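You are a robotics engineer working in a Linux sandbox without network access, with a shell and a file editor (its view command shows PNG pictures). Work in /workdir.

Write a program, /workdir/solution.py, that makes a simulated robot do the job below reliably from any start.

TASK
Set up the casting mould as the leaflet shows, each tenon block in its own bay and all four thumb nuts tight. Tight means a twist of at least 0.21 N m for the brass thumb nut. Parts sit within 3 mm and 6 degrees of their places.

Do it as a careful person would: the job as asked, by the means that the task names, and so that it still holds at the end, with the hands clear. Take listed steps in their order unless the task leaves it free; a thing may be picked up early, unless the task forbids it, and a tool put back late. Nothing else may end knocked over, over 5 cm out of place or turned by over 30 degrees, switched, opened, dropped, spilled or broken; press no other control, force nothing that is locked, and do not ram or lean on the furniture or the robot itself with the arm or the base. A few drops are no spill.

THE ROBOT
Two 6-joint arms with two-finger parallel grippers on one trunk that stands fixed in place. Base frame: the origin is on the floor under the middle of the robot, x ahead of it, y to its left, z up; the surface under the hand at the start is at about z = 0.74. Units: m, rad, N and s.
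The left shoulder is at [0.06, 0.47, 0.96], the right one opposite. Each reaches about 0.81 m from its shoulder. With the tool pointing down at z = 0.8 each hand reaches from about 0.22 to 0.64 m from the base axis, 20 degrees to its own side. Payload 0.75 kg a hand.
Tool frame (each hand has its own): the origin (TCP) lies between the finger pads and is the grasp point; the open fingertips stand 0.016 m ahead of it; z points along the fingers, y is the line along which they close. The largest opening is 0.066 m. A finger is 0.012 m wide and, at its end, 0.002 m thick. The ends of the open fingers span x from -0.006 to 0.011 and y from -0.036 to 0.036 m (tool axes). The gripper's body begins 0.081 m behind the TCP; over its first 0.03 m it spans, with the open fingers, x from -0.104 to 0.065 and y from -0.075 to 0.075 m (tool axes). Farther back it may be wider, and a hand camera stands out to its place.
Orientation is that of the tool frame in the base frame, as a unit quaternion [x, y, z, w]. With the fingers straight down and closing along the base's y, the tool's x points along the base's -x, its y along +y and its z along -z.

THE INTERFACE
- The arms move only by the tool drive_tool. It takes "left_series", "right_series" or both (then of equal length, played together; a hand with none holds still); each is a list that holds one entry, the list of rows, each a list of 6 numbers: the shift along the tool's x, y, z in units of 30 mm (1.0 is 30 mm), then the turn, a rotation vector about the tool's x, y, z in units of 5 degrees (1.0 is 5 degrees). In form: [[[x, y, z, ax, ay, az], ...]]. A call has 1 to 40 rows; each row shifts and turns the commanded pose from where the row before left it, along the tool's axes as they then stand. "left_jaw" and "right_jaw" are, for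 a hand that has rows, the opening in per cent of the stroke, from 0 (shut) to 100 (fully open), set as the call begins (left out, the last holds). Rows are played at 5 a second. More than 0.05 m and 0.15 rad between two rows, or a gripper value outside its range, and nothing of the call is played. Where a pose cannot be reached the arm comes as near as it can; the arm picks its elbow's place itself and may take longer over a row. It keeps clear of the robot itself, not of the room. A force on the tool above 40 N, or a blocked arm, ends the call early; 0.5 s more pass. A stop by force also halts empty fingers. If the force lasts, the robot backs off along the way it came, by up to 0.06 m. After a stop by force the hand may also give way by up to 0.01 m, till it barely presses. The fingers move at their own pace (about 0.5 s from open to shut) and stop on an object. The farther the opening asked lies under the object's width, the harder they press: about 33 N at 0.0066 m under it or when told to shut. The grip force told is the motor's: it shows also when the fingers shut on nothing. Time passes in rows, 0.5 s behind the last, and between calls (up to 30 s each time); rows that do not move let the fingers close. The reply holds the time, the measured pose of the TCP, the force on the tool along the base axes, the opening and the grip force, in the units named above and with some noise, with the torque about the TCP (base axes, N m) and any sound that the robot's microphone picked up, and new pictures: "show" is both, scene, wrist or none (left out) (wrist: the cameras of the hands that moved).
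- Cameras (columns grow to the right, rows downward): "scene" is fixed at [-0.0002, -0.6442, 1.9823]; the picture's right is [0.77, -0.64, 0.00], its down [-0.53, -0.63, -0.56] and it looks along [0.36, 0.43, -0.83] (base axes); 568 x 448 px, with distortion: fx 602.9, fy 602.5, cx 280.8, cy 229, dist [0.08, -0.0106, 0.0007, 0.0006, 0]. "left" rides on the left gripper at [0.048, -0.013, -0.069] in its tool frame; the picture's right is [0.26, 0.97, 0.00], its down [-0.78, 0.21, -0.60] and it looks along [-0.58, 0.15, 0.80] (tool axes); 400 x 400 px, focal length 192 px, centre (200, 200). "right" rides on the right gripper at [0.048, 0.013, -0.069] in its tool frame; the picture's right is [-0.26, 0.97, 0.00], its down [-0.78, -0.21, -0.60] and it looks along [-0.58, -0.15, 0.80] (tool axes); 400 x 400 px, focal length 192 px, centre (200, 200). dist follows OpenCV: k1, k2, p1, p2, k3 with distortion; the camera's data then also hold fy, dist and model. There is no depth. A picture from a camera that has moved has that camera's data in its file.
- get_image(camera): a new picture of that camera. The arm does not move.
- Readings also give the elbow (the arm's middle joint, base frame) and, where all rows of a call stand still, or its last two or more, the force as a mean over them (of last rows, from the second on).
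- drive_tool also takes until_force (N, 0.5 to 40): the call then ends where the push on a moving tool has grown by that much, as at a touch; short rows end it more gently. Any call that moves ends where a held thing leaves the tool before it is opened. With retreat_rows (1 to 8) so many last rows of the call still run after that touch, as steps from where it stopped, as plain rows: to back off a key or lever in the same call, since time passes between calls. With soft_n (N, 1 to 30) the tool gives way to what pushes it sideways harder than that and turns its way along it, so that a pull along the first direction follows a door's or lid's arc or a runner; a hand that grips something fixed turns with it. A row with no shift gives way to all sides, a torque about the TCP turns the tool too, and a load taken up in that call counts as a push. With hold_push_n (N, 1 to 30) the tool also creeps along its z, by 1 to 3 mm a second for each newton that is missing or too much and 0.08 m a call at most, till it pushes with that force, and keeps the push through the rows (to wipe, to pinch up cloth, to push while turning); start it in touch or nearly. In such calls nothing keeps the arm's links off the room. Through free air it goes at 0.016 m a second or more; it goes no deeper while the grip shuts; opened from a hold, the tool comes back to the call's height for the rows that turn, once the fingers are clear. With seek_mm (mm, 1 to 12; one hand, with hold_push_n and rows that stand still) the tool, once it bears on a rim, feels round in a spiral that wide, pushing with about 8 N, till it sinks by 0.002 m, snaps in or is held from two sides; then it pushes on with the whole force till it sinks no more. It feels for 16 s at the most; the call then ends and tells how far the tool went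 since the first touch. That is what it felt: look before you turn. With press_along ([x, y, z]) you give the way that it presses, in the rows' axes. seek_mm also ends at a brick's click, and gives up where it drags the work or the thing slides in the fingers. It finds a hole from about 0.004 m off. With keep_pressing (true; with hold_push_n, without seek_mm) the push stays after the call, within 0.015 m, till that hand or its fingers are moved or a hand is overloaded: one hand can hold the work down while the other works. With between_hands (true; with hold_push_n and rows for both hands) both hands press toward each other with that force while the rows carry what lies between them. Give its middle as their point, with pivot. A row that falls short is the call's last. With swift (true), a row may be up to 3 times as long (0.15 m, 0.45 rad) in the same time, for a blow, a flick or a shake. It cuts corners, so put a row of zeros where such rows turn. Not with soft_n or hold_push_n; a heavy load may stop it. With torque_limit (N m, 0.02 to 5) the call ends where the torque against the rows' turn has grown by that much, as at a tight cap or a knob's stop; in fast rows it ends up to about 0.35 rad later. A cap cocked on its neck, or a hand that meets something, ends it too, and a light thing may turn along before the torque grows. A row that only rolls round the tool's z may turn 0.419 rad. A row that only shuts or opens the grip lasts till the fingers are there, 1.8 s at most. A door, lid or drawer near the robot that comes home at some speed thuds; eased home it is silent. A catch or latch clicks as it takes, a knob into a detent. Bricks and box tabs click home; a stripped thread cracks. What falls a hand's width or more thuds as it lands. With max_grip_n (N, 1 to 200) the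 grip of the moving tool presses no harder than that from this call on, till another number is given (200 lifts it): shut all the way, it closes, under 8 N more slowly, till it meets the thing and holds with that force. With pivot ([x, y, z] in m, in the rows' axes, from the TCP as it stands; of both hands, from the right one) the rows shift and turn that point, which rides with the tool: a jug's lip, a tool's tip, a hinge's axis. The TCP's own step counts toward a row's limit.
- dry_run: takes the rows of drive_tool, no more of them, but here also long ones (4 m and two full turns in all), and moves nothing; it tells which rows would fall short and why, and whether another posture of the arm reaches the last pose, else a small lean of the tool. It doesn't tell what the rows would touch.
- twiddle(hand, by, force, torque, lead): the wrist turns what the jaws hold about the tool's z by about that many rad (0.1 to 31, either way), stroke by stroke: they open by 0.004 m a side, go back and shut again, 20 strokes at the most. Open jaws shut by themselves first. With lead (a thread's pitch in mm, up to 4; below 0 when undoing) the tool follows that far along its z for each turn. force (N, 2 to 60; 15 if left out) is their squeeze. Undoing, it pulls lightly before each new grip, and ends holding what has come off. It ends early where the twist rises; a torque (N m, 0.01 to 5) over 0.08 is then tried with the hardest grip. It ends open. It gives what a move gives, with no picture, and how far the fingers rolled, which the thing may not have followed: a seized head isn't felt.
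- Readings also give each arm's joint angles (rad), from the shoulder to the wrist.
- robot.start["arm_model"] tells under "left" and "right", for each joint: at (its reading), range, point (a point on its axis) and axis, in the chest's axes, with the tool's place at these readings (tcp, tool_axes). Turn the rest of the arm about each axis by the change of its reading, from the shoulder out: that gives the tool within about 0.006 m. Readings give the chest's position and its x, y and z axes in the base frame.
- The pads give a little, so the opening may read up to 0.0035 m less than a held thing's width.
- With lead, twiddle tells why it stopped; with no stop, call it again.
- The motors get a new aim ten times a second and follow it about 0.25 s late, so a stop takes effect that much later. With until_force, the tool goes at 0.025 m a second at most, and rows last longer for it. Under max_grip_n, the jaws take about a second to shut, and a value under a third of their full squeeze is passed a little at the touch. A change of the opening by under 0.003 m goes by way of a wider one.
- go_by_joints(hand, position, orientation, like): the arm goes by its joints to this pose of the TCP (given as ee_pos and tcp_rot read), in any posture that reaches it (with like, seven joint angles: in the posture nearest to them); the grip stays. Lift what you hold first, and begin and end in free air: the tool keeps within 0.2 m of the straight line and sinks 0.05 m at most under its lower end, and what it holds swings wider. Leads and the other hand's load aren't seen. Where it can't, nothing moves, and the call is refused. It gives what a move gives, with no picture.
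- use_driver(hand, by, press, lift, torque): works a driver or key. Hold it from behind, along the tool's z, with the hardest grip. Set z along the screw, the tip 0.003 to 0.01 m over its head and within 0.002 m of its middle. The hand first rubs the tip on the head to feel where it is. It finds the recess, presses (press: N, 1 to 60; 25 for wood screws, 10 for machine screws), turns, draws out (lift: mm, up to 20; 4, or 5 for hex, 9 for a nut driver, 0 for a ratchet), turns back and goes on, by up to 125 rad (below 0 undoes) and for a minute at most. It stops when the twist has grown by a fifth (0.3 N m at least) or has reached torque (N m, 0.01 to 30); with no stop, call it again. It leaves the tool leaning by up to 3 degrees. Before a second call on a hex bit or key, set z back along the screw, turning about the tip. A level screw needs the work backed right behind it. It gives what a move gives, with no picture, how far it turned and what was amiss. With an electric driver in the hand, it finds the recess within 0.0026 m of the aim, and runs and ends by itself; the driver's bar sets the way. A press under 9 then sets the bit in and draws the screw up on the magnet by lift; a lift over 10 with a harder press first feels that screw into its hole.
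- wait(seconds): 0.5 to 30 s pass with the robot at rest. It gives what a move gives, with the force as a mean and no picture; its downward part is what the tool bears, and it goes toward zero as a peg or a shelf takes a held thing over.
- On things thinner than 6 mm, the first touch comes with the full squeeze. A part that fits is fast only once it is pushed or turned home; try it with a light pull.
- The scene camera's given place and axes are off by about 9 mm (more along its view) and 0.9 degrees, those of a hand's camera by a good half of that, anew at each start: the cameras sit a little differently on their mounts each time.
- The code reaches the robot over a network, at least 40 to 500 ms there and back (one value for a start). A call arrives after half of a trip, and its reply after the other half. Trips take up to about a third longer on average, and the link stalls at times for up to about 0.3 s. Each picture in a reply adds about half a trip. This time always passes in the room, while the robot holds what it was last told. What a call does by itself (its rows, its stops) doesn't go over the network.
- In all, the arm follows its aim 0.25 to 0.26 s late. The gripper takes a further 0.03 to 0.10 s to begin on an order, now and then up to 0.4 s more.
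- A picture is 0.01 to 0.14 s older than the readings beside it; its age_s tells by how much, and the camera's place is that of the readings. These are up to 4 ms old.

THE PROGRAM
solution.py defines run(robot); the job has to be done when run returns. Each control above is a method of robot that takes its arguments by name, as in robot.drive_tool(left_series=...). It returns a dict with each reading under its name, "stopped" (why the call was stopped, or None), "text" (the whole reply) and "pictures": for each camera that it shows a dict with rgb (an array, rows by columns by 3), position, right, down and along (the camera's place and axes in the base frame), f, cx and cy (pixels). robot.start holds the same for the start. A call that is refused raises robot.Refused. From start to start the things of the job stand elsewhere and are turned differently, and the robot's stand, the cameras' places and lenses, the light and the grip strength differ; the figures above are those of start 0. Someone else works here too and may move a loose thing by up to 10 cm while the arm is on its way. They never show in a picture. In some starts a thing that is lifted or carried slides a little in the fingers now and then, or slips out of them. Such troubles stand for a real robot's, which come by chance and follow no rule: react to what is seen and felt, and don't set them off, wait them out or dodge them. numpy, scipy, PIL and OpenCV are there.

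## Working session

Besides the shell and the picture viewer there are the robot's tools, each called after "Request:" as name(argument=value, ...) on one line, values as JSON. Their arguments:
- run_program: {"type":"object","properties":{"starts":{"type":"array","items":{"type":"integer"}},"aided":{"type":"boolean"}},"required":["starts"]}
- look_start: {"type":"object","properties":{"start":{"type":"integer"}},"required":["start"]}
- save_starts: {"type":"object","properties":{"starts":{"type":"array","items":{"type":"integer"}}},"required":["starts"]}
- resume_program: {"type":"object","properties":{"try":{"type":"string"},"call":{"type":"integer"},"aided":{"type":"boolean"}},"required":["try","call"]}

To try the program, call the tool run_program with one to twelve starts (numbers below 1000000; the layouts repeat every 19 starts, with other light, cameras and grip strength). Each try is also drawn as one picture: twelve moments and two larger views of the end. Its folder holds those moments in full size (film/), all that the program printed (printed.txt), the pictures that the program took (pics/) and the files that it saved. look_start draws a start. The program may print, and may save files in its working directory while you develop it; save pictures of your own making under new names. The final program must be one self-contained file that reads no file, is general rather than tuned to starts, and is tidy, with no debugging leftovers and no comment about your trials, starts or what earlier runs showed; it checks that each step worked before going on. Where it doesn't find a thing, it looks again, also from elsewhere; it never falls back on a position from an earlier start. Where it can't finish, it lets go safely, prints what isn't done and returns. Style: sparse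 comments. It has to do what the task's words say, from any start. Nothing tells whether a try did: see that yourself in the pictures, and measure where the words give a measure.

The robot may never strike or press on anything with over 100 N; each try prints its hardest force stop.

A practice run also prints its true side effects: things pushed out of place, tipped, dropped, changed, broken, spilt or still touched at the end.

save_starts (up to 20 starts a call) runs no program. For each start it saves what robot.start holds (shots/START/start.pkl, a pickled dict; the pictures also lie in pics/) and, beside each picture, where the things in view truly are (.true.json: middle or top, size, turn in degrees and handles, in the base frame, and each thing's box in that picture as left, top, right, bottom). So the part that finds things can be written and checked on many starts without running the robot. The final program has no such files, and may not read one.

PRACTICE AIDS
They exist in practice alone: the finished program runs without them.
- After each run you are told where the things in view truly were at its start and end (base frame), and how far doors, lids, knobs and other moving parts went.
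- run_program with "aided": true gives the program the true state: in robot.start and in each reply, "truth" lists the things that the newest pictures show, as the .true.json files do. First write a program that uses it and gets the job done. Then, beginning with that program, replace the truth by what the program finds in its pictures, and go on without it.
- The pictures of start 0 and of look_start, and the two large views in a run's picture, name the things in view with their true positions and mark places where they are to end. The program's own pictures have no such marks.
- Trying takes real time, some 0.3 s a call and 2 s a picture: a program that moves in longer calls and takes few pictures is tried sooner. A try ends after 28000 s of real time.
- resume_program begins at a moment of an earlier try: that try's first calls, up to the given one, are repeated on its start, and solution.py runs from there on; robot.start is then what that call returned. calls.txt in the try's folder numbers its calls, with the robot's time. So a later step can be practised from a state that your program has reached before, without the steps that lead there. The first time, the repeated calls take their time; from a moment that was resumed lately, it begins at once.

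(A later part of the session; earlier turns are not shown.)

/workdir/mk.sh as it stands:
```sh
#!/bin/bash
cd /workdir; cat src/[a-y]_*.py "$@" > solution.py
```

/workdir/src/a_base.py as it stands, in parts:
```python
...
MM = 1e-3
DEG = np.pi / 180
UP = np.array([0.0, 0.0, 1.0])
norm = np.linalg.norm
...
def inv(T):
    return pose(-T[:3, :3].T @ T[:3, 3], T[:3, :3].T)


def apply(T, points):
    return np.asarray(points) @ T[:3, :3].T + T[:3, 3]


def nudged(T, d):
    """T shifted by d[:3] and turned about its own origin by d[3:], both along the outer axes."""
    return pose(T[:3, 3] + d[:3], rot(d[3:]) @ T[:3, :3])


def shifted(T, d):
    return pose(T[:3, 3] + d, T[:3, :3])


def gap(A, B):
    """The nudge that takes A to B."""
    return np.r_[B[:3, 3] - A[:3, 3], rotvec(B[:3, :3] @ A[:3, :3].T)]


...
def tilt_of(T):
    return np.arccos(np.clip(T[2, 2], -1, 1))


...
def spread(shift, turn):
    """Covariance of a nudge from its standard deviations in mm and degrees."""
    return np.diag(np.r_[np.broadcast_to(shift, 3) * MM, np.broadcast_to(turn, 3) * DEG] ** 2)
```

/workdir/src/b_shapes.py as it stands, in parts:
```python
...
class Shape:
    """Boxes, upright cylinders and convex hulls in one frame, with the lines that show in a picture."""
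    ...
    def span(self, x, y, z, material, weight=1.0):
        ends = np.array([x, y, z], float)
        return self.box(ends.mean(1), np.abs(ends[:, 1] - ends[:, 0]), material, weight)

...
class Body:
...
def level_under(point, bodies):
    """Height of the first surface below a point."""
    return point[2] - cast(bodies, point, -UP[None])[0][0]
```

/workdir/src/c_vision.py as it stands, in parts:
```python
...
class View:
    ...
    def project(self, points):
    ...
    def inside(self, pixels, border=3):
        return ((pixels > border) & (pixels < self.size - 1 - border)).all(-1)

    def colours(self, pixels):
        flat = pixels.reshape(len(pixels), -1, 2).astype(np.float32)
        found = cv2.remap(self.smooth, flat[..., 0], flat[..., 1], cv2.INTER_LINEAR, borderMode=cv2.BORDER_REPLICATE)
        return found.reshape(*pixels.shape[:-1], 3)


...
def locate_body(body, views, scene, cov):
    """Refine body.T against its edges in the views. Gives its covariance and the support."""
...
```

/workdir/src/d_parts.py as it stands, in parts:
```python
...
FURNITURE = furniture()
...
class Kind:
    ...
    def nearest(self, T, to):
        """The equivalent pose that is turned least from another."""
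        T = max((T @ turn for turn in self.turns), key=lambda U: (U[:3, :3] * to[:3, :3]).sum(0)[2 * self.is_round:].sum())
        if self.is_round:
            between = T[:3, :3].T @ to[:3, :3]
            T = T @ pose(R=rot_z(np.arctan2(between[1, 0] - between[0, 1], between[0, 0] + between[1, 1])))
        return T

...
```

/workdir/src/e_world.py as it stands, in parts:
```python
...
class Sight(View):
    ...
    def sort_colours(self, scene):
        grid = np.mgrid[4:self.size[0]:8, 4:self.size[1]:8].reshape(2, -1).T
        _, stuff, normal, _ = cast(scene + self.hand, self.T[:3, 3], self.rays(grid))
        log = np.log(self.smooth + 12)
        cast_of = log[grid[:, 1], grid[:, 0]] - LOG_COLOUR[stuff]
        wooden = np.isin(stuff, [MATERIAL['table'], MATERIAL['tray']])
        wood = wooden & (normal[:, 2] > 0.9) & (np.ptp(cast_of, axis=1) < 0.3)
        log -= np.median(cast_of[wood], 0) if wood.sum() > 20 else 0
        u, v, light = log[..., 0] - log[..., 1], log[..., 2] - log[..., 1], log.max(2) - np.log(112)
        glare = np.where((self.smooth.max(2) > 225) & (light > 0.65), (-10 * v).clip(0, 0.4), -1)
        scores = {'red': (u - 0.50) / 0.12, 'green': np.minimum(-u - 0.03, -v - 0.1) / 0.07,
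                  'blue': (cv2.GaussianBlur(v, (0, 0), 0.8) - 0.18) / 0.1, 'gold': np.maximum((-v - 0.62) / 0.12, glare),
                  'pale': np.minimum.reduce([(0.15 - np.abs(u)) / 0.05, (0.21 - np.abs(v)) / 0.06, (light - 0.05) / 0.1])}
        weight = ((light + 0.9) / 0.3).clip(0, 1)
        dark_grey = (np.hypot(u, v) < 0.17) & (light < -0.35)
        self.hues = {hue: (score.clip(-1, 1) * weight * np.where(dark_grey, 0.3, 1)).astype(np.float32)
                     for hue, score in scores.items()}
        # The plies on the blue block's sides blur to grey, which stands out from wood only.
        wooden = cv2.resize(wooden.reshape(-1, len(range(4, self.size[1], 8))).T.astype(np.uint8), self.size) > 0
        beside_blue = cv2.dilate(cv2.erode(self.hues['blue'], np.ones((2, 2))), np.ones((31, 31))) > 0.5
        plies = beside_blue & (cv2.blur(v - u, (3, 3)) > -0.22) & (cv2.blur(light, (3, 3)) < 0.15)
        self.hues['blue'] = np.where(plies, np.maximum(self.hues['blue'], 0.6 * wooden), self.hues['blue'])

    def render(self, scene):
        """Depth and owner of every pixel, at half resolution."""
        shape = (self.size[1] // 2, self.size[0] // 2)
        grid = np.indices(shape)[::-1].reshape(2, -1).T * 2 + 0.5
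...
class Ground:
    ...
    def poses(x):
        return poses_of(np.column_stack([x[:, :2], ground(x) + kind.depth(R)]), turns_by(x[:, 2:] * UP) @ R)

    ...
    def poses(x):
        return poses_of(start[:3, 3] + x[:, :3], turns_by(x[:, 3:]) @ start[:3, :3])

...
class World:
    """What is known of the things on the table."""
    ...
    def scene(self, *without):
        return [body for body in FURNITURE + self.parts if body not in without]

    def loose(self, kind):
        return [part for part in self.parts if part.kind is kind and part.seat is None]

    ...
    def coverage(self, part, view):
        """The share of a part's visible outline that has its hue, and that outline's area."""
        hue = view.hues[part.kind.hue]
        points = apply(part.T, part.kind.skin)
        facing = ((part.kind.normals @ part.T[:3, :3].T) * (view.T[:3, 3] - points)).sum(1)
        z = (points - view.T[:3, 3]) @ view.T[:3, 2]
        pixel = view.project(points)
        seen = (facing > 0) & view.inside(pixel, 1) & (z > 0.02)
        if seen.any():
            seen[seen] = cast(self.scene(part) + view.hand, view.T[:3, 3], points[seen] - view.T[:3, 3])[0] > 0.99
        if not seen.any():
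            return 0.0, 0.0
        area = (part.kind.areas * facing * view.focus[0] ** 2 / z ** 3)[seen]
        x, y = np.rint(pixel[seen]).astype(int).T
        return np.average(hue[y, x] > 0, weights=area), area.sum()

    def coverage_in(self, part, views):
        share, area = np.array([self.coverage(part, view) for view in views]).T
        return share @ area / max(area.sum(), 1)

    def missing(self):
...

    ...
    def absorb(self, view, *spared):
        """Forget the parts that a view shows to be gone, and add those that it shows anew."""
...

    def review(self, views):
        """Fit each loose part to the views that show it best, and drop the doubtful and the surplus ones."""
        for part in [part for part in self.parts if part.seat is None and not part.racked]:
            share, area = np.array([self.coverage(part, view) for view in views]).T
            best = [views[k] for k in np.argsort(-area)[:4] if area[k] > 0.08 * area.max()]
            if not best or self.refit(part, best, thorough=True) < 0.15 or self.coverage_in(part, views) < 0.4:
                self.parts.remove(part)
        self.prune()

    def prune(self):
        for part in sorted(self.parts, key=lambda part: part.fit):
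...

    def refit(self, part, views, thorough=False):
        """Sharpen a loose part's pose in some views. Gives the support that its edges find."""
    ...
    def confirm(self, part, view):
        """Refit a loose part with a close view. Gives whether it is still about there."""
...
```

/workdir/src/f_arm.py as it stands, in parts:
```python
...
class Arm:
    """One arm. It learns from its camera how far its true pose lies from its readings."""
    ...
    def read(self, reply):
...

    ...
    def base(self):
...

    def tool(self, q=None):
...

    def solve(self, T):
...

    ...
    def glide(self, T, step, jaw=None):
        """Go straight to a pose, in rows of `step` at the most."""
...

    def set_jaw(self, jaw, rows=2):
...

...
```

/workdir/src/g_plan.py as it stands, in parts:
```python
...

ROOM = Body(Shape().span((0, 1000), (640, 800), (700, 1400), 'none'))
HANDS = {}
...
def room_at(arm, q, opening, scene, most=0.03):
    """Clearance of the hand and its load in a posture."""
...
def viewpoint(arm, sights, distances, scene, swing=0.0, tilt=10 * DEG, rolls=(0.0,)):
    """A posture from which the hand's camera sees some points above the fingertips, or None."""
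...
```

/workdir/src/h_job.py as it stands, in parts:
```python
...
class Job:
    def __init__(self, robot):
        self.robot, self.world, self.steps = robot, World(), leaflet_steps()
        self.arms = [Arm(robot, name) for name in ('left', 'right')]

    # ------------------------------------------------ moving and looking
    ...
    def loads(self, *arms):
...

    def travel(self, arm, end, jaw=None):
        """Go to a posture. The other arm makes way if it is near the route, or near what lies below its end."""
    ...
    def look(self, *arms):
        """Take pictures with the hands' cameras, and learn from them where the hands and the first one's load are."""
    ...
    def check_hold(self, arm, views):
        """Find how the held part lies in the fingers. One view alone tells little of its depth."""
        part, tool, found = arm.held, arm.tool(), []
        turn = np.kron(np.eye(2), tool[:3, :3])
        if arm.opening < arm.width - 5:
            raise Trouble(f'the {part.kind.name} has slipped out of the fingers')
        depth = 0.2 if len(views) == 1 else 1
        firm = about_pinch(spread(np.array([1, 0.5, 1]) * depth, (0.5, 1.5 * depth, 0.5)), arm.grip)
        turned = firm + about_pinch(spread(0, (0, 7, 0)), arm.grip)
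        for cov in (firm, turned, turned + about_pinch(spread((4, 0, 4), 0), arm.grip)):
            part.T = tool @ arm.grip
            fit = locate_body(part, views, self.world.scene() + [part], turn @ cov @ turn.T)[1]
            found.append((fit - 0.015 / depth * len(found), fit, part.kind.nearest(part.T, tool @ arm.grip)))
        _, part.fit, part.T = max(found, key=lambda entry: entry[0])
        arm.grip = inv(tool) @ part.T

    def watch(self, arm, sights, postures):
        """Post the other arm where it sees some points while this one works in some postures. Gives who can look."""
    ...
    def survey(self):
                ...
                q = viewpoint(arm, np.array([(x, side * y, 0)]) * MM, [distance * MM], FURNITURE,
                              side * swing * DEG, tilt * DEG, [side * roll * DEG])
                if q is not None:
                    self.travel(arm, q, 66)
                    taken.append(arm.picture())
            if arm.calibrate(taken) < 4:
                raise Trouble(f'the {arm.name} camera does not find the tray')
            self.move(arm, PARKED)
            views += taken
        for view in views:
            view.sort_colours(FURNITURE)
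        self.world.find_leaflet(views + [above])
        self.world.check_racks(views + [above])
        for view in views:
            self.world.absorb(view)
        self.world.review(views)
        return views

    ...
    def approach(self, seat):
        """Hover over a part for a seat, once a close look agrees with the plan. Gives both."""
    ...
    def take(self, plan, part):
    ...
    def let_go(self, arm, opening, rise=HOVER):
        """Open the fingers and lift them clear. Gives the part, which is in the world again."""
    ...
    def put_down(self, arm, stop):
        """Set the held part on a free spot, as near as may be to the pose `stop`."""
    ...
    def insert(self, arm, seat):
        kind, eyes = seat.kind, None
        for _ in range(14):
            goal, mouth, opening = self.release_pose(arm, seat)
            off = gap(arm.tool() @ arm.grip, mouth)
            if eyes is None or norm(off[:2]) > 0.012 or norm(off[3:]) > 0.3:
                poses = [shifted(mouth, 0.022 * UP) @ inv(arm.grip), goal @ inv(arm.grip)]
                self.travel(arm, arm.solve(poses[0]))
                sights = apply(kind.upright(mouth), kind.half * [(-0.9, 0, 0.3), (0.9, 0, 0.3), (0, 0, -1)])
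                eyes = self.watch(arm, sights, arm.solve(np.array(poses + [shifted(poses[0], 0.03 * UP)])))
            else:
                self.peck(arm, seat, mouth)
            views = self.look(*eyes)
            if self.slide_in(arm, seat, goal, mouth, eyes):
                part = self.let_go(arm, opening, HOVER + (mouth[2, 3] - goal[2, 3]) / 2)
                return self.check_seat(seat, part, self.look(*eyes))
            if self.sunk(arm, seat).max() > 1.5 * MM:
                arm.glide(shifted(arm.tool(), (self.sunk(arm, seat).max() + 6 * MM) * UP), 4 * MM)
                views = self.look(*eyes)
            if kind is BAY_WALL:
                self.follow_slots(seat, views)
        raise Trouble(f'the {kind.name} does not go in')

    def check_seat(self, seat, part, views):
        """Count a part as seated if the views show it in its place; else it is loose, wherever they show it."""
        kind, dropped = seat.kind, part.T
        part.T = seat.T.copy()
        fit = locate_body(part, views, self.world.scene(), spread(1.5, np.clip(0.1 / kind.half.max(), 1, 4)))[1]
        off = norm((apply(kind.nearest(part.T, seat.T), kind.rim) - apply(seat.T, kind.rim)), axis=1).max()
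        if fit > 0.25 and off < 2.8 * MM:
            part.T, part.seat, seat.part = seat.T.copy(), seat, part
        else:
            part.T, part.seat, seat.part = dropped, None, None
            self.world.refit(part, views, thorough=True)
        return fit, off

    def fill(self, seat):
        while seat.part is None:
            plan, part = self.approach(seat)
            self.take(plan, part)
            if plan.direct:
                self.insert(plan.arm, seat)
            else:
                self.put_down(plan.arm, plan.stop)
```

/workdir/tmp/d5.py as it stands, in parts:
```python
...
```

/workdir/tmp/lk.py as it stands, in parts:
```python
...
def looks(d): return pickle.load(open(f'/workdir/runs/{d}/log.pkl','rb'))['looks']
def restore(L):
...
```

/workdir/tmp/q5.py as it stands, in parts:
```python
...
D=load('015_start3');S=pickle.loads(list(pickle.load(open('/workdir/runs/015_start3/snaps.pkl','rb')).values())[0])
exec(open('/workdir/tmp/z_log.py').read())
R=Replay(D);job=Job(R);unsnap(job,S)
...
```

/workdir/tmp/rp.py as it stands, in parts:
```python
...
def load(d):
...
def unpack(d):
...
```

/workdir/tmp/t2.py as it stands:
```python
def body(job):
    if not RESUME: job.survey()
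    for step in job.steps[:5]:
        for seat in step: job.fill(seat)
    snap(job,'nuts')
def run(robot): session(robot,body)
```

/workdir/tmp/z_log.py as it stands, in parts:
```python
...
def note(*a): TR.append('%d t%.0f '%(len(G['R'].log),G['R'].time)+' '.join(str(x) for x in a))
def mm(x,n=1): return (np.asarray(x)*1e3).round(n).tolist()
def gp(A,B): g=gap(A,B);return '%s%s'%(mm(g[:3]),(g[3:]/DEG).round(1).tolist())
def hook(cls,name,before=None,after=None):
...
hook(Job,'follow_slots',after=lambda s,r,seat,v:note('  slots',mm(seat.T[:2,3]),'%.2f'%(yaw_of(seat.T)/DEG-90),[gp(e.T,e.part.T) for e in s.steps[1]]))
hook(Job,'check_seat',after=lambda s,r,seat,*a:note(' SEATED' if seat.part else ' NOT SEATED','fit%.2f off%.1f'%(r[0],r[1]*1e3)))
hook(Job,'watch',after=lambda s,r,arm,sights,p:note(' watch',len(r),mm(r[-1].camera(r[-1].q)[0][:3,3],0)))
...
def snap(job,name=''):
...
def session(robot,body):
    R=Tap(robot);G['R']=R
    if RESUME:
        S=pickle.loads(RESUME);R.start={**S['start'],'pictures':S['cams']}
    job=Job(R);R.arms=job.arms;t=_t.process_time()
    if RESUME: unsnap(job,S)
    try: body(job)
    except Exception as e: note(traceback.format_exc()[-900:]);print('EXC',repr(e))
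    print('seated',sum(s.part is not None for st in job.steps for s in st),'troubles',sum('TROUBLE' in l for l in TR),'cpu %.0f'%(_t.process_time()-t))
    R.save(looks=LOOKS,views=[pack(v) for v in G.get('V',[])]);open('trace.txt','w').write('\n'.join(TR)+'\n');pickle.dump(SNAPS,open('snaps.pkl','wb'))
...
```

View /workdir/tmp/o.png

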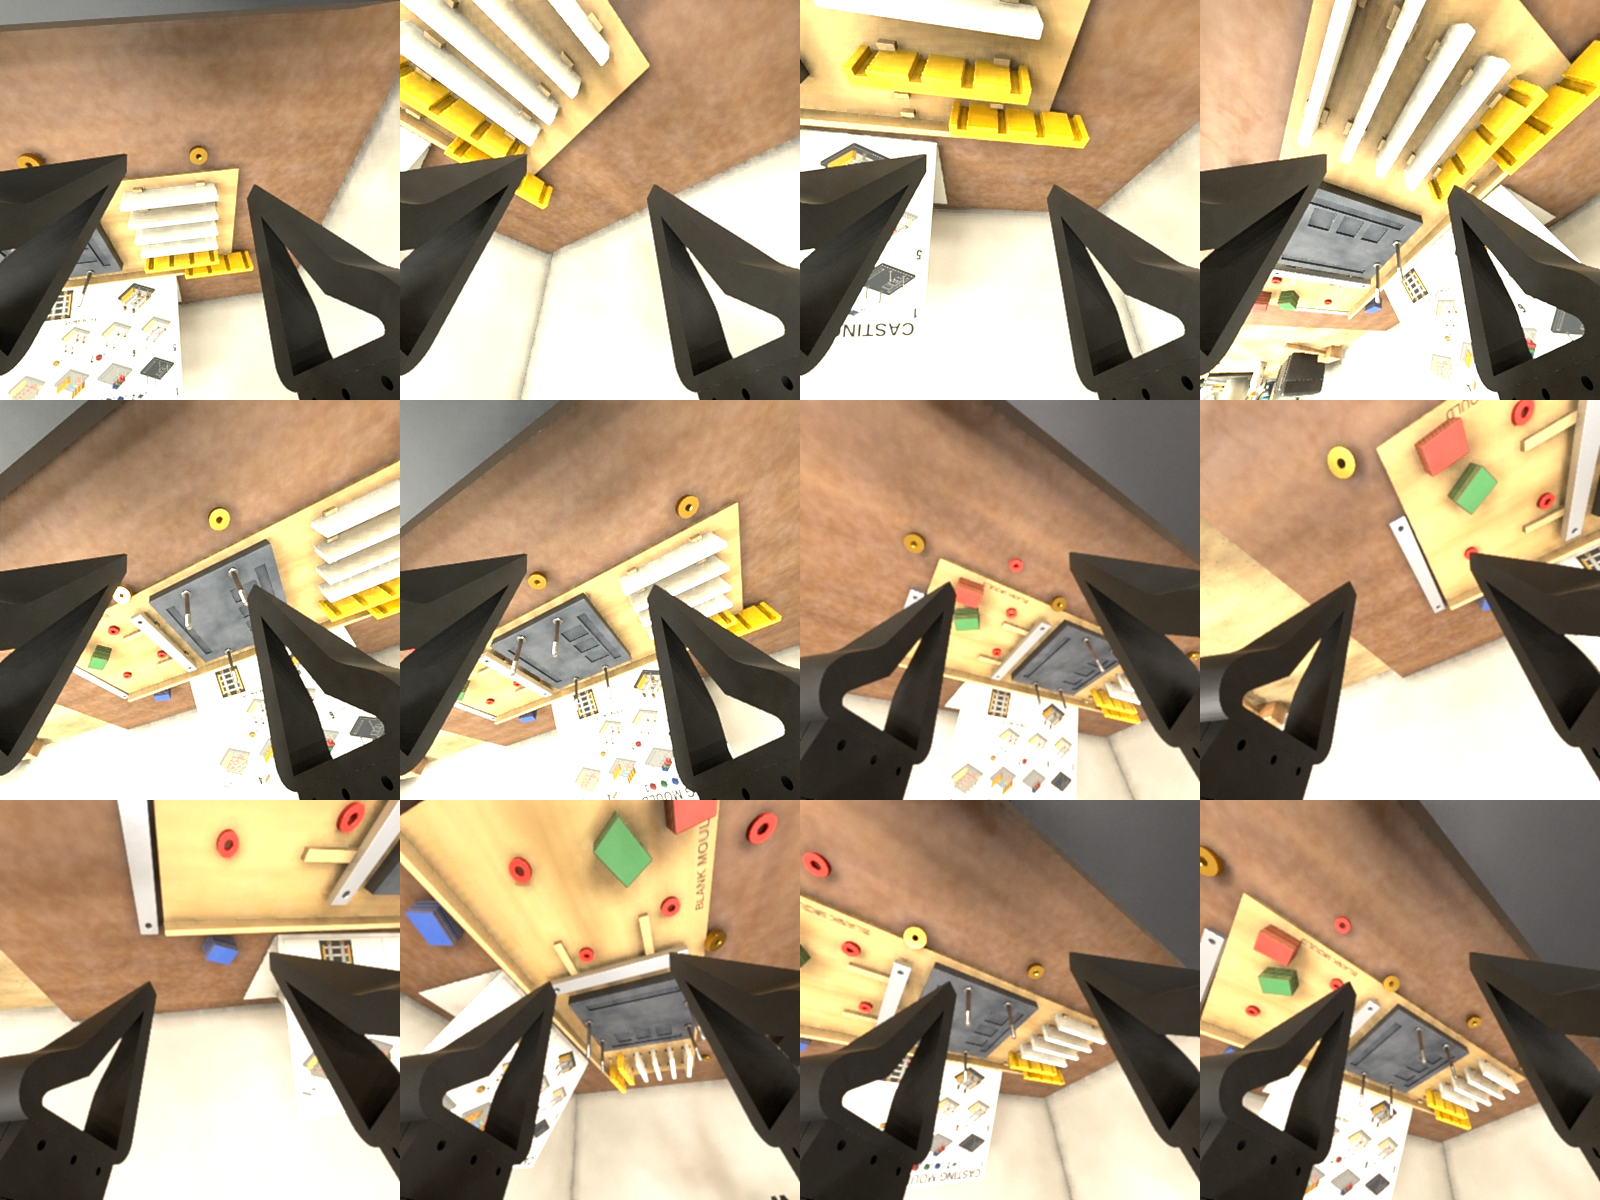

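View /workdir/tmp/o1.png

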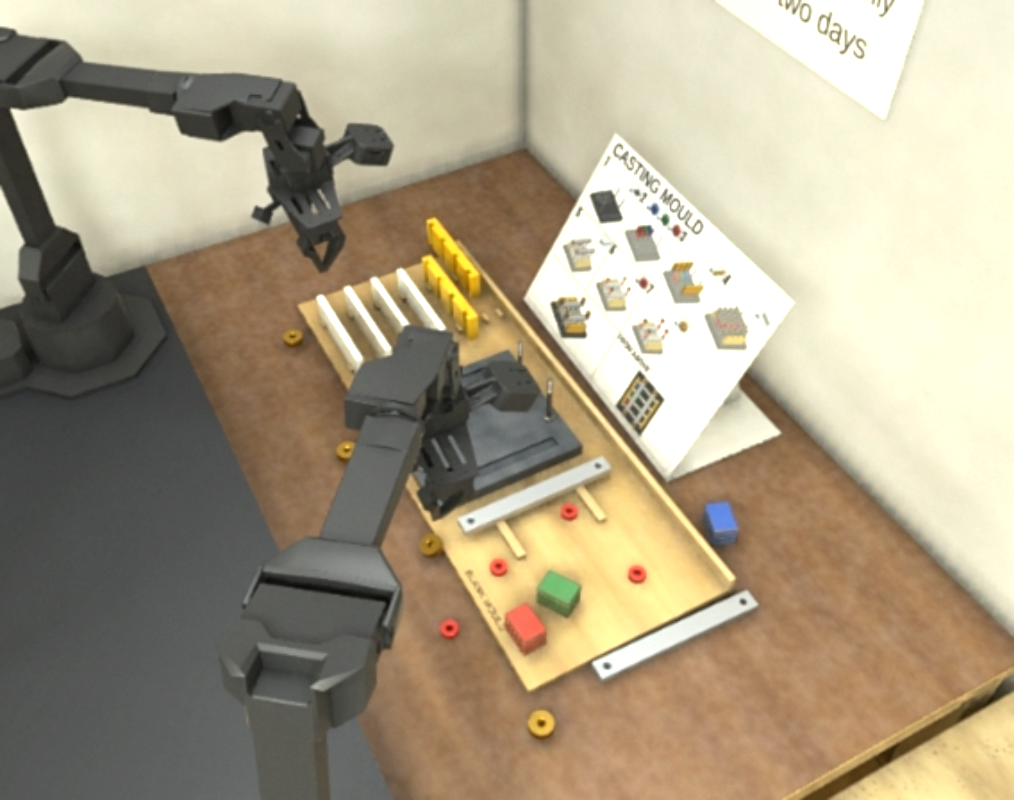

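```bash
cd /workdir && export OPENBLAS_NUM_THREADS=1 && cat > tmp/q7.py <<'EOF'
import sys;sys.path.insert(0,'/workdir/tmp')
from lk import *
for d,tr in (('016_start2',(.495,.122)),('016_start3',(.495,.022)),('016_start4',(.545,.022)),('016_start10',(.495,.072))):
    D=load(d);V=[unpack(v) for v in D['views']]+[unpack(L['view']) for L in D['looks']]
    res=[]
    ys=np.arange(-.6,.6,.005)
    for x in np.arange(.14,.22,.002):
        for z in np.arange(.78,.86,.002):
            P=np.column_stack([np.full_like(ys,x-tr[0]),ys-tr[1],np.full_like(ys,z-.752)]);tot=0;n=0
            for v in V:
                a,b=v.project(P+[.001,0,0]),v.project(P-[.001,0,0]);ok=v.inside(a)&v.inside(b)&(((P-v.T[:3,3])@v.T[:3,2])>.05)&(a[:,1]<150)
                if ok.any():
                    ca,cb=np.log(v.colours(a[ok])+12),np.log(v.colours(b[ok])+12);tot+=((ca[:,0]-cb[:,0])).clip(-.3,.3).sum();n+=ok.sum()
            res.append((tot/(n+20),x,z))
    res.sort(reverse=True);print(d,np.round(res[:4],3).tolist())
    S=pickle.loads(list(pickle.load(open(f'runs/{d}/snaps.pkl','rb')).values())[0])
    for a in S['arms']: print('  base from',a['name'],inv(nudged(a['origin'],a['errors'][6:12])@inv(a['shoulder']))[:3,3].round(4),a['shoulder'][:3,3].round(3))
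EOF
python3 tmp/q7.py
```

```text
016_start2 [[0.102, 0.178, 0.78], [0.102, 0.178, 0.782], [0.1, 0.178, 0.784], [0.099, 0.178, 0.786]]
  base from left [0.504 0.138 0.754] [0.06 0.47 0.96]
  base from right [0.487 0.134 0.751] [ 0.06 -0.47  0.96]
016_start3 [[0.15, 0.182, 0.784], [0.148, 0.182, 0.782], [0.147, 0.182, 0.786], [0.147, 0.184, 0.794]]
  base from left [0.492 0.025 0.746] [0.06 0.47 0.96]
  base from right [0.488 0.021 0.75 ] [ 0.06 -0.47  0.96]
016_start4 [[0.201, 0.184, 0.782], [0.2, 0.184, 0.784], [0.194, 0.184, 0.78], [0.193, 0.186, 0.79]]
  base from left [0.537 0.029 0.742] [0.06 0.47 0.96]
  base from right [0.547 0.025 0.759] [ 0.06 -0.47  0.96]
016_start10 [[0.097, 0.184, 0.794], [0.096, 0.184, 0.792], [0.096, 0.186, 0.804], [0.095, 0.184, 0.796]]
  base from left [0.509 0.074 0.747] [0.06 0.47 0.96]
  base from right [0.488 0.078 0.749] [ 0.06  -0.471  0.96 ]
```

```bash
cd /workdir && export OPENBLAS_NUM_THREADS=1 && cat tmp/d6.py | head -50; ls runs | tr '\n' ' '
```

```text
from d5 import *
def crops(W,V,xyz,size,n=4,px=200):
    out=[];c=[]
    for v in V:
        p=v.project(xyz)
        if v.inside(p,8) and (xyz-v.T[:3,3])@v.T[:3,2]>0 and cast(v.hand,v.T[:3,3],(xyz-v.T[:3,3])[None])[0][0]>1: c.append((norm(xyz-v.T[:3,3])/v.focus[0],v,p))
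    for s,v,p in sorted(c,key=lambda e:e[0])[:n]:
        r=size/s/2;sc=px/(2*r);M=np.array([[sc,0,px/2-sc*p[0]],[0,sc,px/2-sc*p[1]]])
        im=cv2.warpAffine((255*(v.rgb[:,:,::-1]/255)**.75).astype(np.uint8),M,(px,px),flags=cv2.INTER_CUBIC)
        e=Edges(v,W.parts,W.scene()+v.hand,2.5)
        for q in e.pixel@M[:,:2].T+M[:,2]: cv2.circle(im,tuple(np.round(q*8).astype(int)),7,(255,255,0),-1,cv2.LINE_AA,3)
        out.append(im)
    return out+[np.zeros((px,px,3),np.uint8)]*(n-len(out))
if __name__=='__main__':
  ims=[]
  for a in sys.argv[1:]:
    k,*items=a.split(':');k=int(k);W,V=world(RUNS[k]);print(k,report(W,k%19))
    for it in items:
        if it=='n':
            for p in W.loose(NUT):
                if tilt_of(p.T)>.1: print(p.T[:3,3]*1e3,tilt_of(p.T)/DEG,p.fit);ims+=crops(W,V,p.T[:3,3],.06)
        elif ',' in it: x,y,s=map(float,it.split(','));ims+=crops(W,V,np.array([x,y,0])*MM,s*MM)
        else: t=truth(k%19)[int(it)];ims+=crops(W,V,t.T[:3,3],max(.06,3.4*t.kind.half.max()))
  cv2.imwrite('tmp/a.png',mont(ims,8))
002_start1 003_start3 004_start3 005_start3 005_start7 006_start3 007_start3 008_start3 009_start10 009_start3 009_start7 010_start0 010_start2 010_start4 011_start1 011_start10 011_start3 011_start4 011_start5 011_start6 011_start7 011_start8 011_start9 012_start1 012_start3 013_start3 014_start3 015_start0 015_start3 016_start1 016_start10 016_start2 016_start3 016_start4 016_start8 
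```

```bash
cd /workdir && cat tmp/d5.py tmp/c4.py | head -80; cat tmp/res.py
```

```text
from rp import *
def world(d,verbose=False):
    D=pickle.load(open(f'/workdir/runs/{d}/log.pkl','rb'));V=[unpack(v) for v in D['views']];W=World()
    for v in V: v.sort_colours(FURNITURE)
    W.find_leaflet(V);W.check_racks(V)
    V=V[1:]
    for i,v in enumerate(V):
        before=list(W.parts);W.absorb(v)
        if verbose: print(i,'+',[(p.kind.name[:5],(p.T[:2,3]*1e3).round().tolist()) for p in W.parts if p not in before],'-',[(p.kind.name[:5],(p.T[:2,3]*1e3).round().tolist()) for p in before if p not in W.parts])
    if hasattr(W,'review'): W.review(V)
    return W,V
RUNS={int(d.split('start')[1]):d.split('/')[-1] for d in sorted(glob.glob('/workdir/runs/01[0-2]_start*'))}
if __name__=='__main__':
  for k in map(int,sys.argv[1:]):
    t=time.time();W,V=world(RUNS[k]);print(k,report(W,k%19),'%.0fs'%(time.time()-t))
import sys;sys.path.insert(0,'/workdir/tmp')
from c1 import *
COUNT=dict(zip(KINDS,(1,1,1,2,4,2,4,4)))
def report(W,k):
    T=truth(k);out=[];used=[]
    for t in T:
        c=[p for p in W.parts if p.kind is t.kind and p not in used]
        p=min(c,key=lambda p:norm(p.T[:3,3]-t.T[:3,3]),default=None);nm=t.kind.name[:5]
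        if p is None or norm(p.T[:3,3]-t.T[:3,3])>.03: out.append('MISS '+nm+str((t.T[:2,3]*1e3).round()));continue
        used.append(p);e=norm(p.T[:3,3]-t.T[:3,3])*1e3;ti=tilt_of(p.T)/DEG;ya=0 if t.kind.is_round else wrap(yaw_of(p.T)-yaw_of(t.T),np.pi*(1+(t.kind is END_WALL)))/DEG
        if e>3 or abs(ti-t.tilt)>5 or abs(ya)>4: out.append('%s e%.0f t%.0f/%d y%.0f'%(nm,e,ti,t.tilt,ya))
    out+=['nut t%.0f'%(tilt_of(p.T)/DEG) for p in W.loose(NUT) if p not in used and tilt_of(p.T)>.1]
    for kind in KINDS:
        n=len(W.loose(kind))
        if n!=COUNT[kind]: out.append('#%s=%d'%(kind.name[:5],n)+(str([(p.T[:2,3]*1e3).round() for p in W.loose(kind) if p not in used]) if n>COUNT[kind] else ''))
    return out
if __name__=='__main__':
  ims=[]
  for k in map(int,sys.argv[1:]):
    V=startviews([k]);t=time.time();W=World();W.find_leaflet(V);W.check_racks(V);n=len(W.parts);t1=time.time()
    for v in V: W.absorb(v)
    print(k,n,'%.1f %.1f'%(t1-t,time.time()-t1),report(W,k))
    ims+=[draw(v,W.parts+[LEAFLET],W.scene()+v.hand,1.3)[:520,-520:] for v in V]
  cv2.imwrite('tmp/a.png',mont(ims[:9],3))
import pickle,sys,base64,zlib
S=pickle.load(open(f'/workdir/runs/{sys.argv[1]}/snaps.pkl','rb'))
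open('/workdir/tmp/r.py','w').write('import base64,zlib\nRESUME=zlib.decompress(base64.b64decode(%r))\n'%base64.b64encode(zlib.compress(S[int(sys.argv[2])])))
```

```bash
cd /workdir && export OPENBLAS_NUM_THREADS=1 && (python3 tmp/d5.py 0 1 2 3 4 5 6 7 8 9 10 > tmp/base.txt 2>&1 &) ; sleep 1; python3 - <<'EOF'
import re
def sub(f,a,b):
    s=open(f).read();assert s.count(a)==1,(f,a,s.count(a));open(f,'w').write(s.replace(a,b))
sub('src/g_plan.py',"ROOM = Body(Shape().span((0, 1000), (640, 800), (700, 1400), 'none'))",
 "# The wall on the left and the plate that carries the arms, in the base frame.\nROOM = Body(Shape().span((0, 1000), (640, 800), (700, 1400), 'none').span((-200, 196), (-700, 700), (700, 846), 'none'))")
sub('src/e_world.py',"""        self.hues['blue'] = np.where(plies, np.maximum(self.hues['blue'], 0.6 * wooden), self.hues['blue'])
""","""        self.hues['blue'] = np.where(plies, np.maximum(self.hues['blue'], 0.6 * wooden), self.hues['blue'])
        ply = np.ones([2 * int(1.6 * MM * self.focus[0] / max(self.T[2, 3] - 0.05, 0.07)) + 1] * 2)
        for block in BLOCKS:
            self.hues[block.hue] = cv2.morphologyEx(self.hues[block.hue], cv2.MORPH_CLOSE, ply)
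""")
sub('src/h_job.py',"""            views += taken
""","""            views += taken
        ROOM.T = shifted(ROOM.T, np.mean([arm.errors[6:9] for arm in self.arms], 0))
""")
sub('src/h_job.py',"""        depth = 0.2 if len(views) == 1 else 1
""","""        depth = 0.2 if len(views) == 1 else 1
        doubt = 0.13 if part.kind in BLOCKS else 0.015 / depth
""")
sub('src/h_job.py',"fit - 0.015 / depth * len(found)","fit - doubt * min(len(found), 1 + 0.4 * (len(found) > 1))")
sub('src/h_job.py',"eyes = self.watch(arm, sights, arm.solve(np.array(poses + [shifted(poses[0], 0.03 * UP)])))",
 "eyes = (arm,) if kind in BLOCKS else self.watch(arm, sights, arm.solve(np.array(poses + [shifted(poses[0], 0.03 * UP)])))")
EOF
sleep 100; cat tmp/base.txt
```

```text
0 ['end w e4 t5/0 y5', 'thumb e4 t39/0 y0'] 10s
1 [] 8s
2 [] 10s
3 [] 9s
4 ['washe e3 t33/40 y0', 'MISS thumb[ 189. -284.]', '#thumb=3'] 9s
5 [] 12s
6 ['nut t90'] 8s
7 ['washe e1 t0/180 y0'] 7s
8 ['washe e1 t7/0 y0', 'nut t19'] 9s
9 ['nut t19'] 7s
10 [] 7s
```

```bash
cd /workdir && export OPENBLAS_NUM_THREADS=1 && (python3 tmp/d5.py 0 1 2 3 4 > tmp/n1.txt 2>&1 &); python3 tmp/d5.py 5 6 7 8 9 10; cat tmp/n1.txt; cat > tmp/q8.py <<'EOF'
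import sys;sys.path.insert(0,'/workdir/tmp')
from lk import *
for d,n in (('016_start10',0),('016_start8',0),('016_start2',3),('016_start1',3),('016_start4',3)):
    L=looks(d)[n];v,parts,held=restore(L);W=World();W.parts=parts;v.sort_colours(W.scene())
    p=[p for p in parts if p.kind is BLOCKS[2]][0];T=p.T;print(d,W.coverage(p,v),W.confirm(p,v),p.fit,gap(T,p.kind.nearest(p.T,T)).round(4),W.coverage(p,v))
EOF
python3 tmp/q8.py
```

```text
5 [] 14s
6 ['nut t90'] 8s
7 ['washe e1 t0/180 y0'] 7s
8 ['nut t23'] 9s
9 ['nut t22'] 8s
10 [] 7s
0 ['end w e5 t5/0 y-174'] 10s
1 [] 8s
2 [] 10s
3 [] 9s
4 ['washe e3 t30/40 y0'] 9s
016_start10 (np.float64(0.7167585608028852), np.float64(6063.563126877595)) True 0.5334449109922329 [ 0.    -0.    -0.    -0.003  0.002 -0.016] (np.float64(0.7043912996608901), np.float64(6012.666941784655))
016_start8 (np.float64(0.9123013500034444), np.float64(2302.8176252602234)) True 0.48303085518670147 [-0.    -0.    -0.     0.     0.001  0.008] (np.float64(0.9123627543668915), np.float64(2289.7190017303606))
016_start2 (np.float64(0.6959173252168267), np.float64(2729.8384531943198)) True 0.34759541449851256 [-0.003 -0.006 -0.     0.001 -0.     0.055] (np.float64(1.0), np.float64(2700.0051036949963))
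016_start1 (np.float64(0.6197050493039143), np.float64(5653.326277295902)) True 0.5090974065500027 [ 0.002  0.001 -0.    -0.001  0.    -0.005] (np.float64(0.6545502157470067), np.float64(5599.269747256503))
016_start4 (np.float64(0.9523391639144542), np.float64(5929.4852322425495)) True 0.3960410940793429 [ 0.     0.002 -0.     0.001  0.001  0.013] (np.float64(0.9631459238455267), np.float64(5956.385298262015))
```

```bash
cd /workdir && export OPENBLAS_NUM_THREADS=1 && cat > tmp/q8.py <<'EOF'
import sys;sys.path.insert(0,'/workdir/tmp')
from lk import *
ims=[]
for d,n in (('016_start10',0),('016_start1',3),('016_start4',13),('016_start1',4)):
    L=looks(d)[n];v,parts,held=restore(L);v.sort_colours(FURNITURE+parts)
    h=v.hues['blue'];ims.append(np.vstack([cv2.convertScaleAbs(v.rgb[50:250,100:300,::-1],alpha=2),np.dstack([(127+127*h[50:250,100:300]).astype(np.uint8)]*3)]))
    if n<4: print(d,v.T[2,3],v.smooth[90:115:2,212].round().tolist())
cv2.imwrite('tmp/o.png',cv2.resize(np.hstack(ims),None,fx=2,fy=2))
EOF
python3 tmp/q8.py
```

```text
016_start10 0.0972486859376956 [[15.0, 14.0, 18.0], [22.0, 19.0, 20.0], [37.0, 30.0, 22.0], [21.0, 19.0, 20.0], [19.0, 20.0, 25.0], [38.0, 34.0, 31.0], [27.0, 26.0, 28.0], [21.0, 23.0, 32.0], [22.0, 19.0, 18.0], [51.0, 43.0, 36.0], [24.0, 23.0, 29.0], [23.0, 23.0, 29.0], [47.0, 37.0, 28.0]]
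016_start1 0.11142770327859002 [[26.0, 20.0, 15.0], [23.0, 18.0, 15.0], [16.0, 13.0, 16.0], [28.0, 25.0, 23.0], [22.0, 20.0, 24.0], [28.0, 26.0, 28.0], [30.0, 28.0, 28.0], [21.0, 22.0, 31.0], [41.0, 39.0, 43.0], [23.0, 25.0, 35.0], [24.0, 24.0, 28.0], [46.0, 42.0, 43.0], [24.0, 25.0, 36.0]]
```

View /workdir/tmp/o.png

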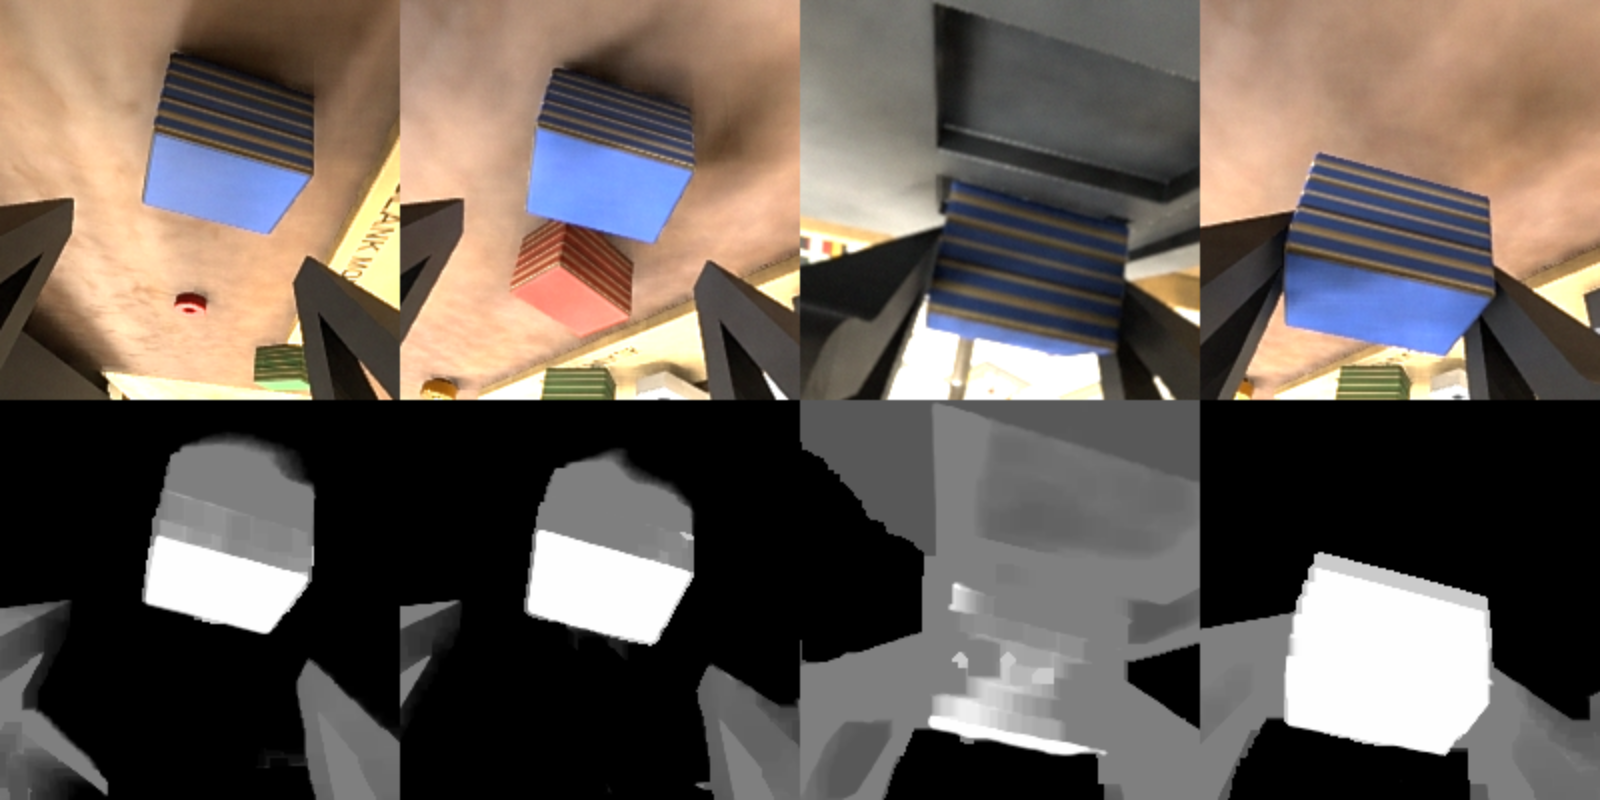

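```bash
cd /workdir && cat > tmp/ed.py <<'EOF'
def sub(f,a,b):
    s=open(f).read();assert s.count(a)==1,(f,a,s.count(a));open(f,'w').write(s.replace(a,b))
def cut(f,a,z,b):
    s=open(f).read();assert s.count(a)==1,(f,a,s.count(a));i=s.index(a);j=s.index(z,i+1) if z else len(s);open(f,'w').write(s[:i]+b+s[j:])
EOF
python3 - <<'EOF'
import sys;sys.path.insert(0,'/workdir/tmp')
from ed import *
sub('src/e_world.py',"return np.average(hue[y, x] > 0, weights=area), area.sum()","return np.average(hue[y, x] > 0, weights=area * (0.1 + np.abs(hue[y, x]))), area.sum()")
cut('src/h_job.py','    def check_seat(',None,'''    def check_seat(self, seat, part, views):
        """Count a part as seated unless the views show it elsewhere, or nowhere. Gives whether it is."""
        kind, world, believed = seat.kind, self.world, part.T

        def is_home():
            return norm(apply(kind.nearest(part.T, seat.T), kind.rim) - apply(seat.T, kind.rim), axis=1).max() < 2.8 * MM

        part.T, part.seat, seat.part = seat.T.copy(), seat, part
        if sum(world.coverage(part, view)[1] for view in views) > 120:
            fit = locate_body(part, views, world.scene(), spread(1.2, np.clip(0.08 / kind.half.max(), 0.8, 3)))[1]
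            fit *= is_home() * (world.coverage_in(part, views) > 0.45)
            if fit < 0.33:
                part.T = believed
                if world.refit(part, views, thorough=True) > fit + 0.08 and not is_home() or fit < 0.1:
                    part.seat = seat.part = None
                    if world.coverage_in(part, views) < 0.45:
                        world.parts.remove(part)
                    return False
        part.T = seat.T.copy()
        return True

    def fill(self, seat):
        plan, part = self.approach(seat)
        self.take(plan, part)
        if plan.direct:
            self.insert(plan.arm, seat)
        else:
            self.put_down(plan.arm, plan.stop)

    # ------------------------------------------------ putting things right

    def look_at(self, spot, swing=0.0):
        """Take in the things round a point with a hand that can see it. Gives the view, or None."""
        for arm in sorted(self.arms, key=lambda arm: norm(arm.base[:3, 3] - spot) + np.sign(arm.base[1, 3]) * swing / 4):
            q = viewpoint(arm, spot[None], (0.22, 0.27, 0.33), self.world.scene(), swing, 15 * DEG, np.array([0, -40, 40]) * DEG)
            if q is not None:
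                self.travel(arm, q, 66)
                view, = self.look(arm)
                self.world.absorb(view)
                self.world.prune()
                return view
        return None

    def search(self, kind):
        """Look about, first where something went amiss, until no part of a kind is missing."""
        spots = [np.array([x, y, 0]) * MM for x in (-190, 0, 190) for y in (-480, -320, -160, 0, 160, 320)]
        spots = [self.mishap] + sorted(spots, key=lambda spot: norm(spot - self.mishap))
        for swing, spot in itertools.product(np.array([0, 40, -40]) * DEG, spots):
            if kind not in self.world.missing():
                return
            known = list(self.world.parts)
            view = self.look_at(np.r_[spot[:2], level_under(np.r_[spot[:2], 0.2], self.world.scene(LEAFLET)).clip(0)], swing)
            for part in [part for part in self.world.parts if part not in known]:
                views = [view, self.look_at(part.T[:3, 3], swing - np.sign(swing + 0.1) * 45 * DEG) or view]
                if part in self.world.parts:
                    self.world.review(views, [part])

    def inspect(self):
        """Check the parts in the mould from two sides."""
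        views = list(filter(None, (self.look_at(0.05 * UP, swing * DEG) for swing in (-25, 25))))
        for seat in self.seats:
            if seat.part and views:
                self.check_seat(seat, seat.part, views)

    def back_off(self, arm):
        """Lift a hand clear of what is near it. If its load holds it back, that is let go."""
        if arm.held and arm.opening < arm.width - 5:
            arm.held = None
        if not arm.held and arm.opening < 5:
            arm.set_jaw(12)
        for _ in range(4):
            if room_at(arm, arm.q, arm.opening, self.world.scene()) > 0.015:
                break
            try:
                arm.glide(shifted(arm.tool(), 0.022 * UP), 6 * MM)
            except Trouble:
                if arm.held and arm.opening > arm.width - 5:
                    self.let_go(arm, arm.width + 8)
                raise

    def recover(self):
        for arm in self.arms:
            self.back_off(arm)
        for arm in self.arms:
            if arm.held:
                self.look(arm)
                self.put_down(arm, None)
        if any(seat.part for seat in self.seats):
            self.inspect()
        for kind in self.world.missing():
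            self.search(kind)

    def assemble(self, seats):
        """Fill the seats in their order, starting afresh after each mishap. Gives whether that is done."""
        troubled, setbacks = False, dict.fromkeys(seats, 0)
        while troubled or not all(seat.part for seat in seats):
            seat = next((seat for seat in seats if not seat.part), seats[-1])
            setbacks[seat] += 1
            if setbacks[seat] > 16:
                return False
            try:
                if troubled:
                    self.recover()
                else:
                    self.fill(seat)
                troubled = False
            except (Trouble, self.robot.Refused) as trouble:
                print(f'{seat}: {trouble}')
                if not troubled:
                    self.mishap = min((arm.tool()[:3, 3] for arm in self.arms), key=lambda place: place[2])
                troubled = True
        return True
''')
sub('src/h_job.py',"""        self.arms = [Arm(robot, name) for name in ('left', 'right')]
""","""        self.seats = [seat for step in self.steps for seat in step]
        self.arms, self.mishap = [Arm(robot, name) for name in ('left', 'right')], np.zeros(3)
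""")
sub('src/e_world.py','''    def review(self, views):''','''    def review(self, views, parts=None):''')
sub('src/e_world.py','''for part in [part for part in self.parts if part.seat is None and not part.racked]:
            share, area = np.array''','''for part in parts or [part for part in self.parts if part.seat is None and not part.racked]:
            share, area = np.array''')
sub('tmp/z_log.py',"""note(' SEATED' if seat.part else ' NOT SEATED','fit%.2f off%.1f'%(r[0],r[1]*1e3)))""","""note(' SEATED' if seat.part else ' NOT SEATED',seat,'' if r else gp(seat.T,seat.kind.nearest(a[0].T,seat.T))+' fit%.2f'%a[0].fit))
hook(Job,'search',lambda s,k:note('search',k.name),lambda s,r,k:note(' searched',[(mm(p.T[:3,3],0),round(tilt_of(p.T)/DEG),round(p.fit,2)) for p in s.world.loose(k)]))
hook(Job,'recover',lambda s:note('recover'))""")
sub('tmp/z_log.py',"""    try: body(job)""","""    import builtins;globals()['print']=lambda *a:note('PRINT',*a)
    try: body(job)""")
sub('tmp/z_log.py',"""print('EXC',repr(e))
    print('seated',""","""builtins.print('EXC',repr(e))
    builtins.print('seated',""")
open('tmp/t2.py','w').write('''def body(job):
    if not RESUME: job.survey()
    job.assemble(job.seats[:15])
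    snap(job,'nuts')
def run(robot): session(robot,body)
''')
EOF
./mk.sh tmp/z_log.py tmp/t2.py && python3 -c "import solution"
```

```text
(no output)
```

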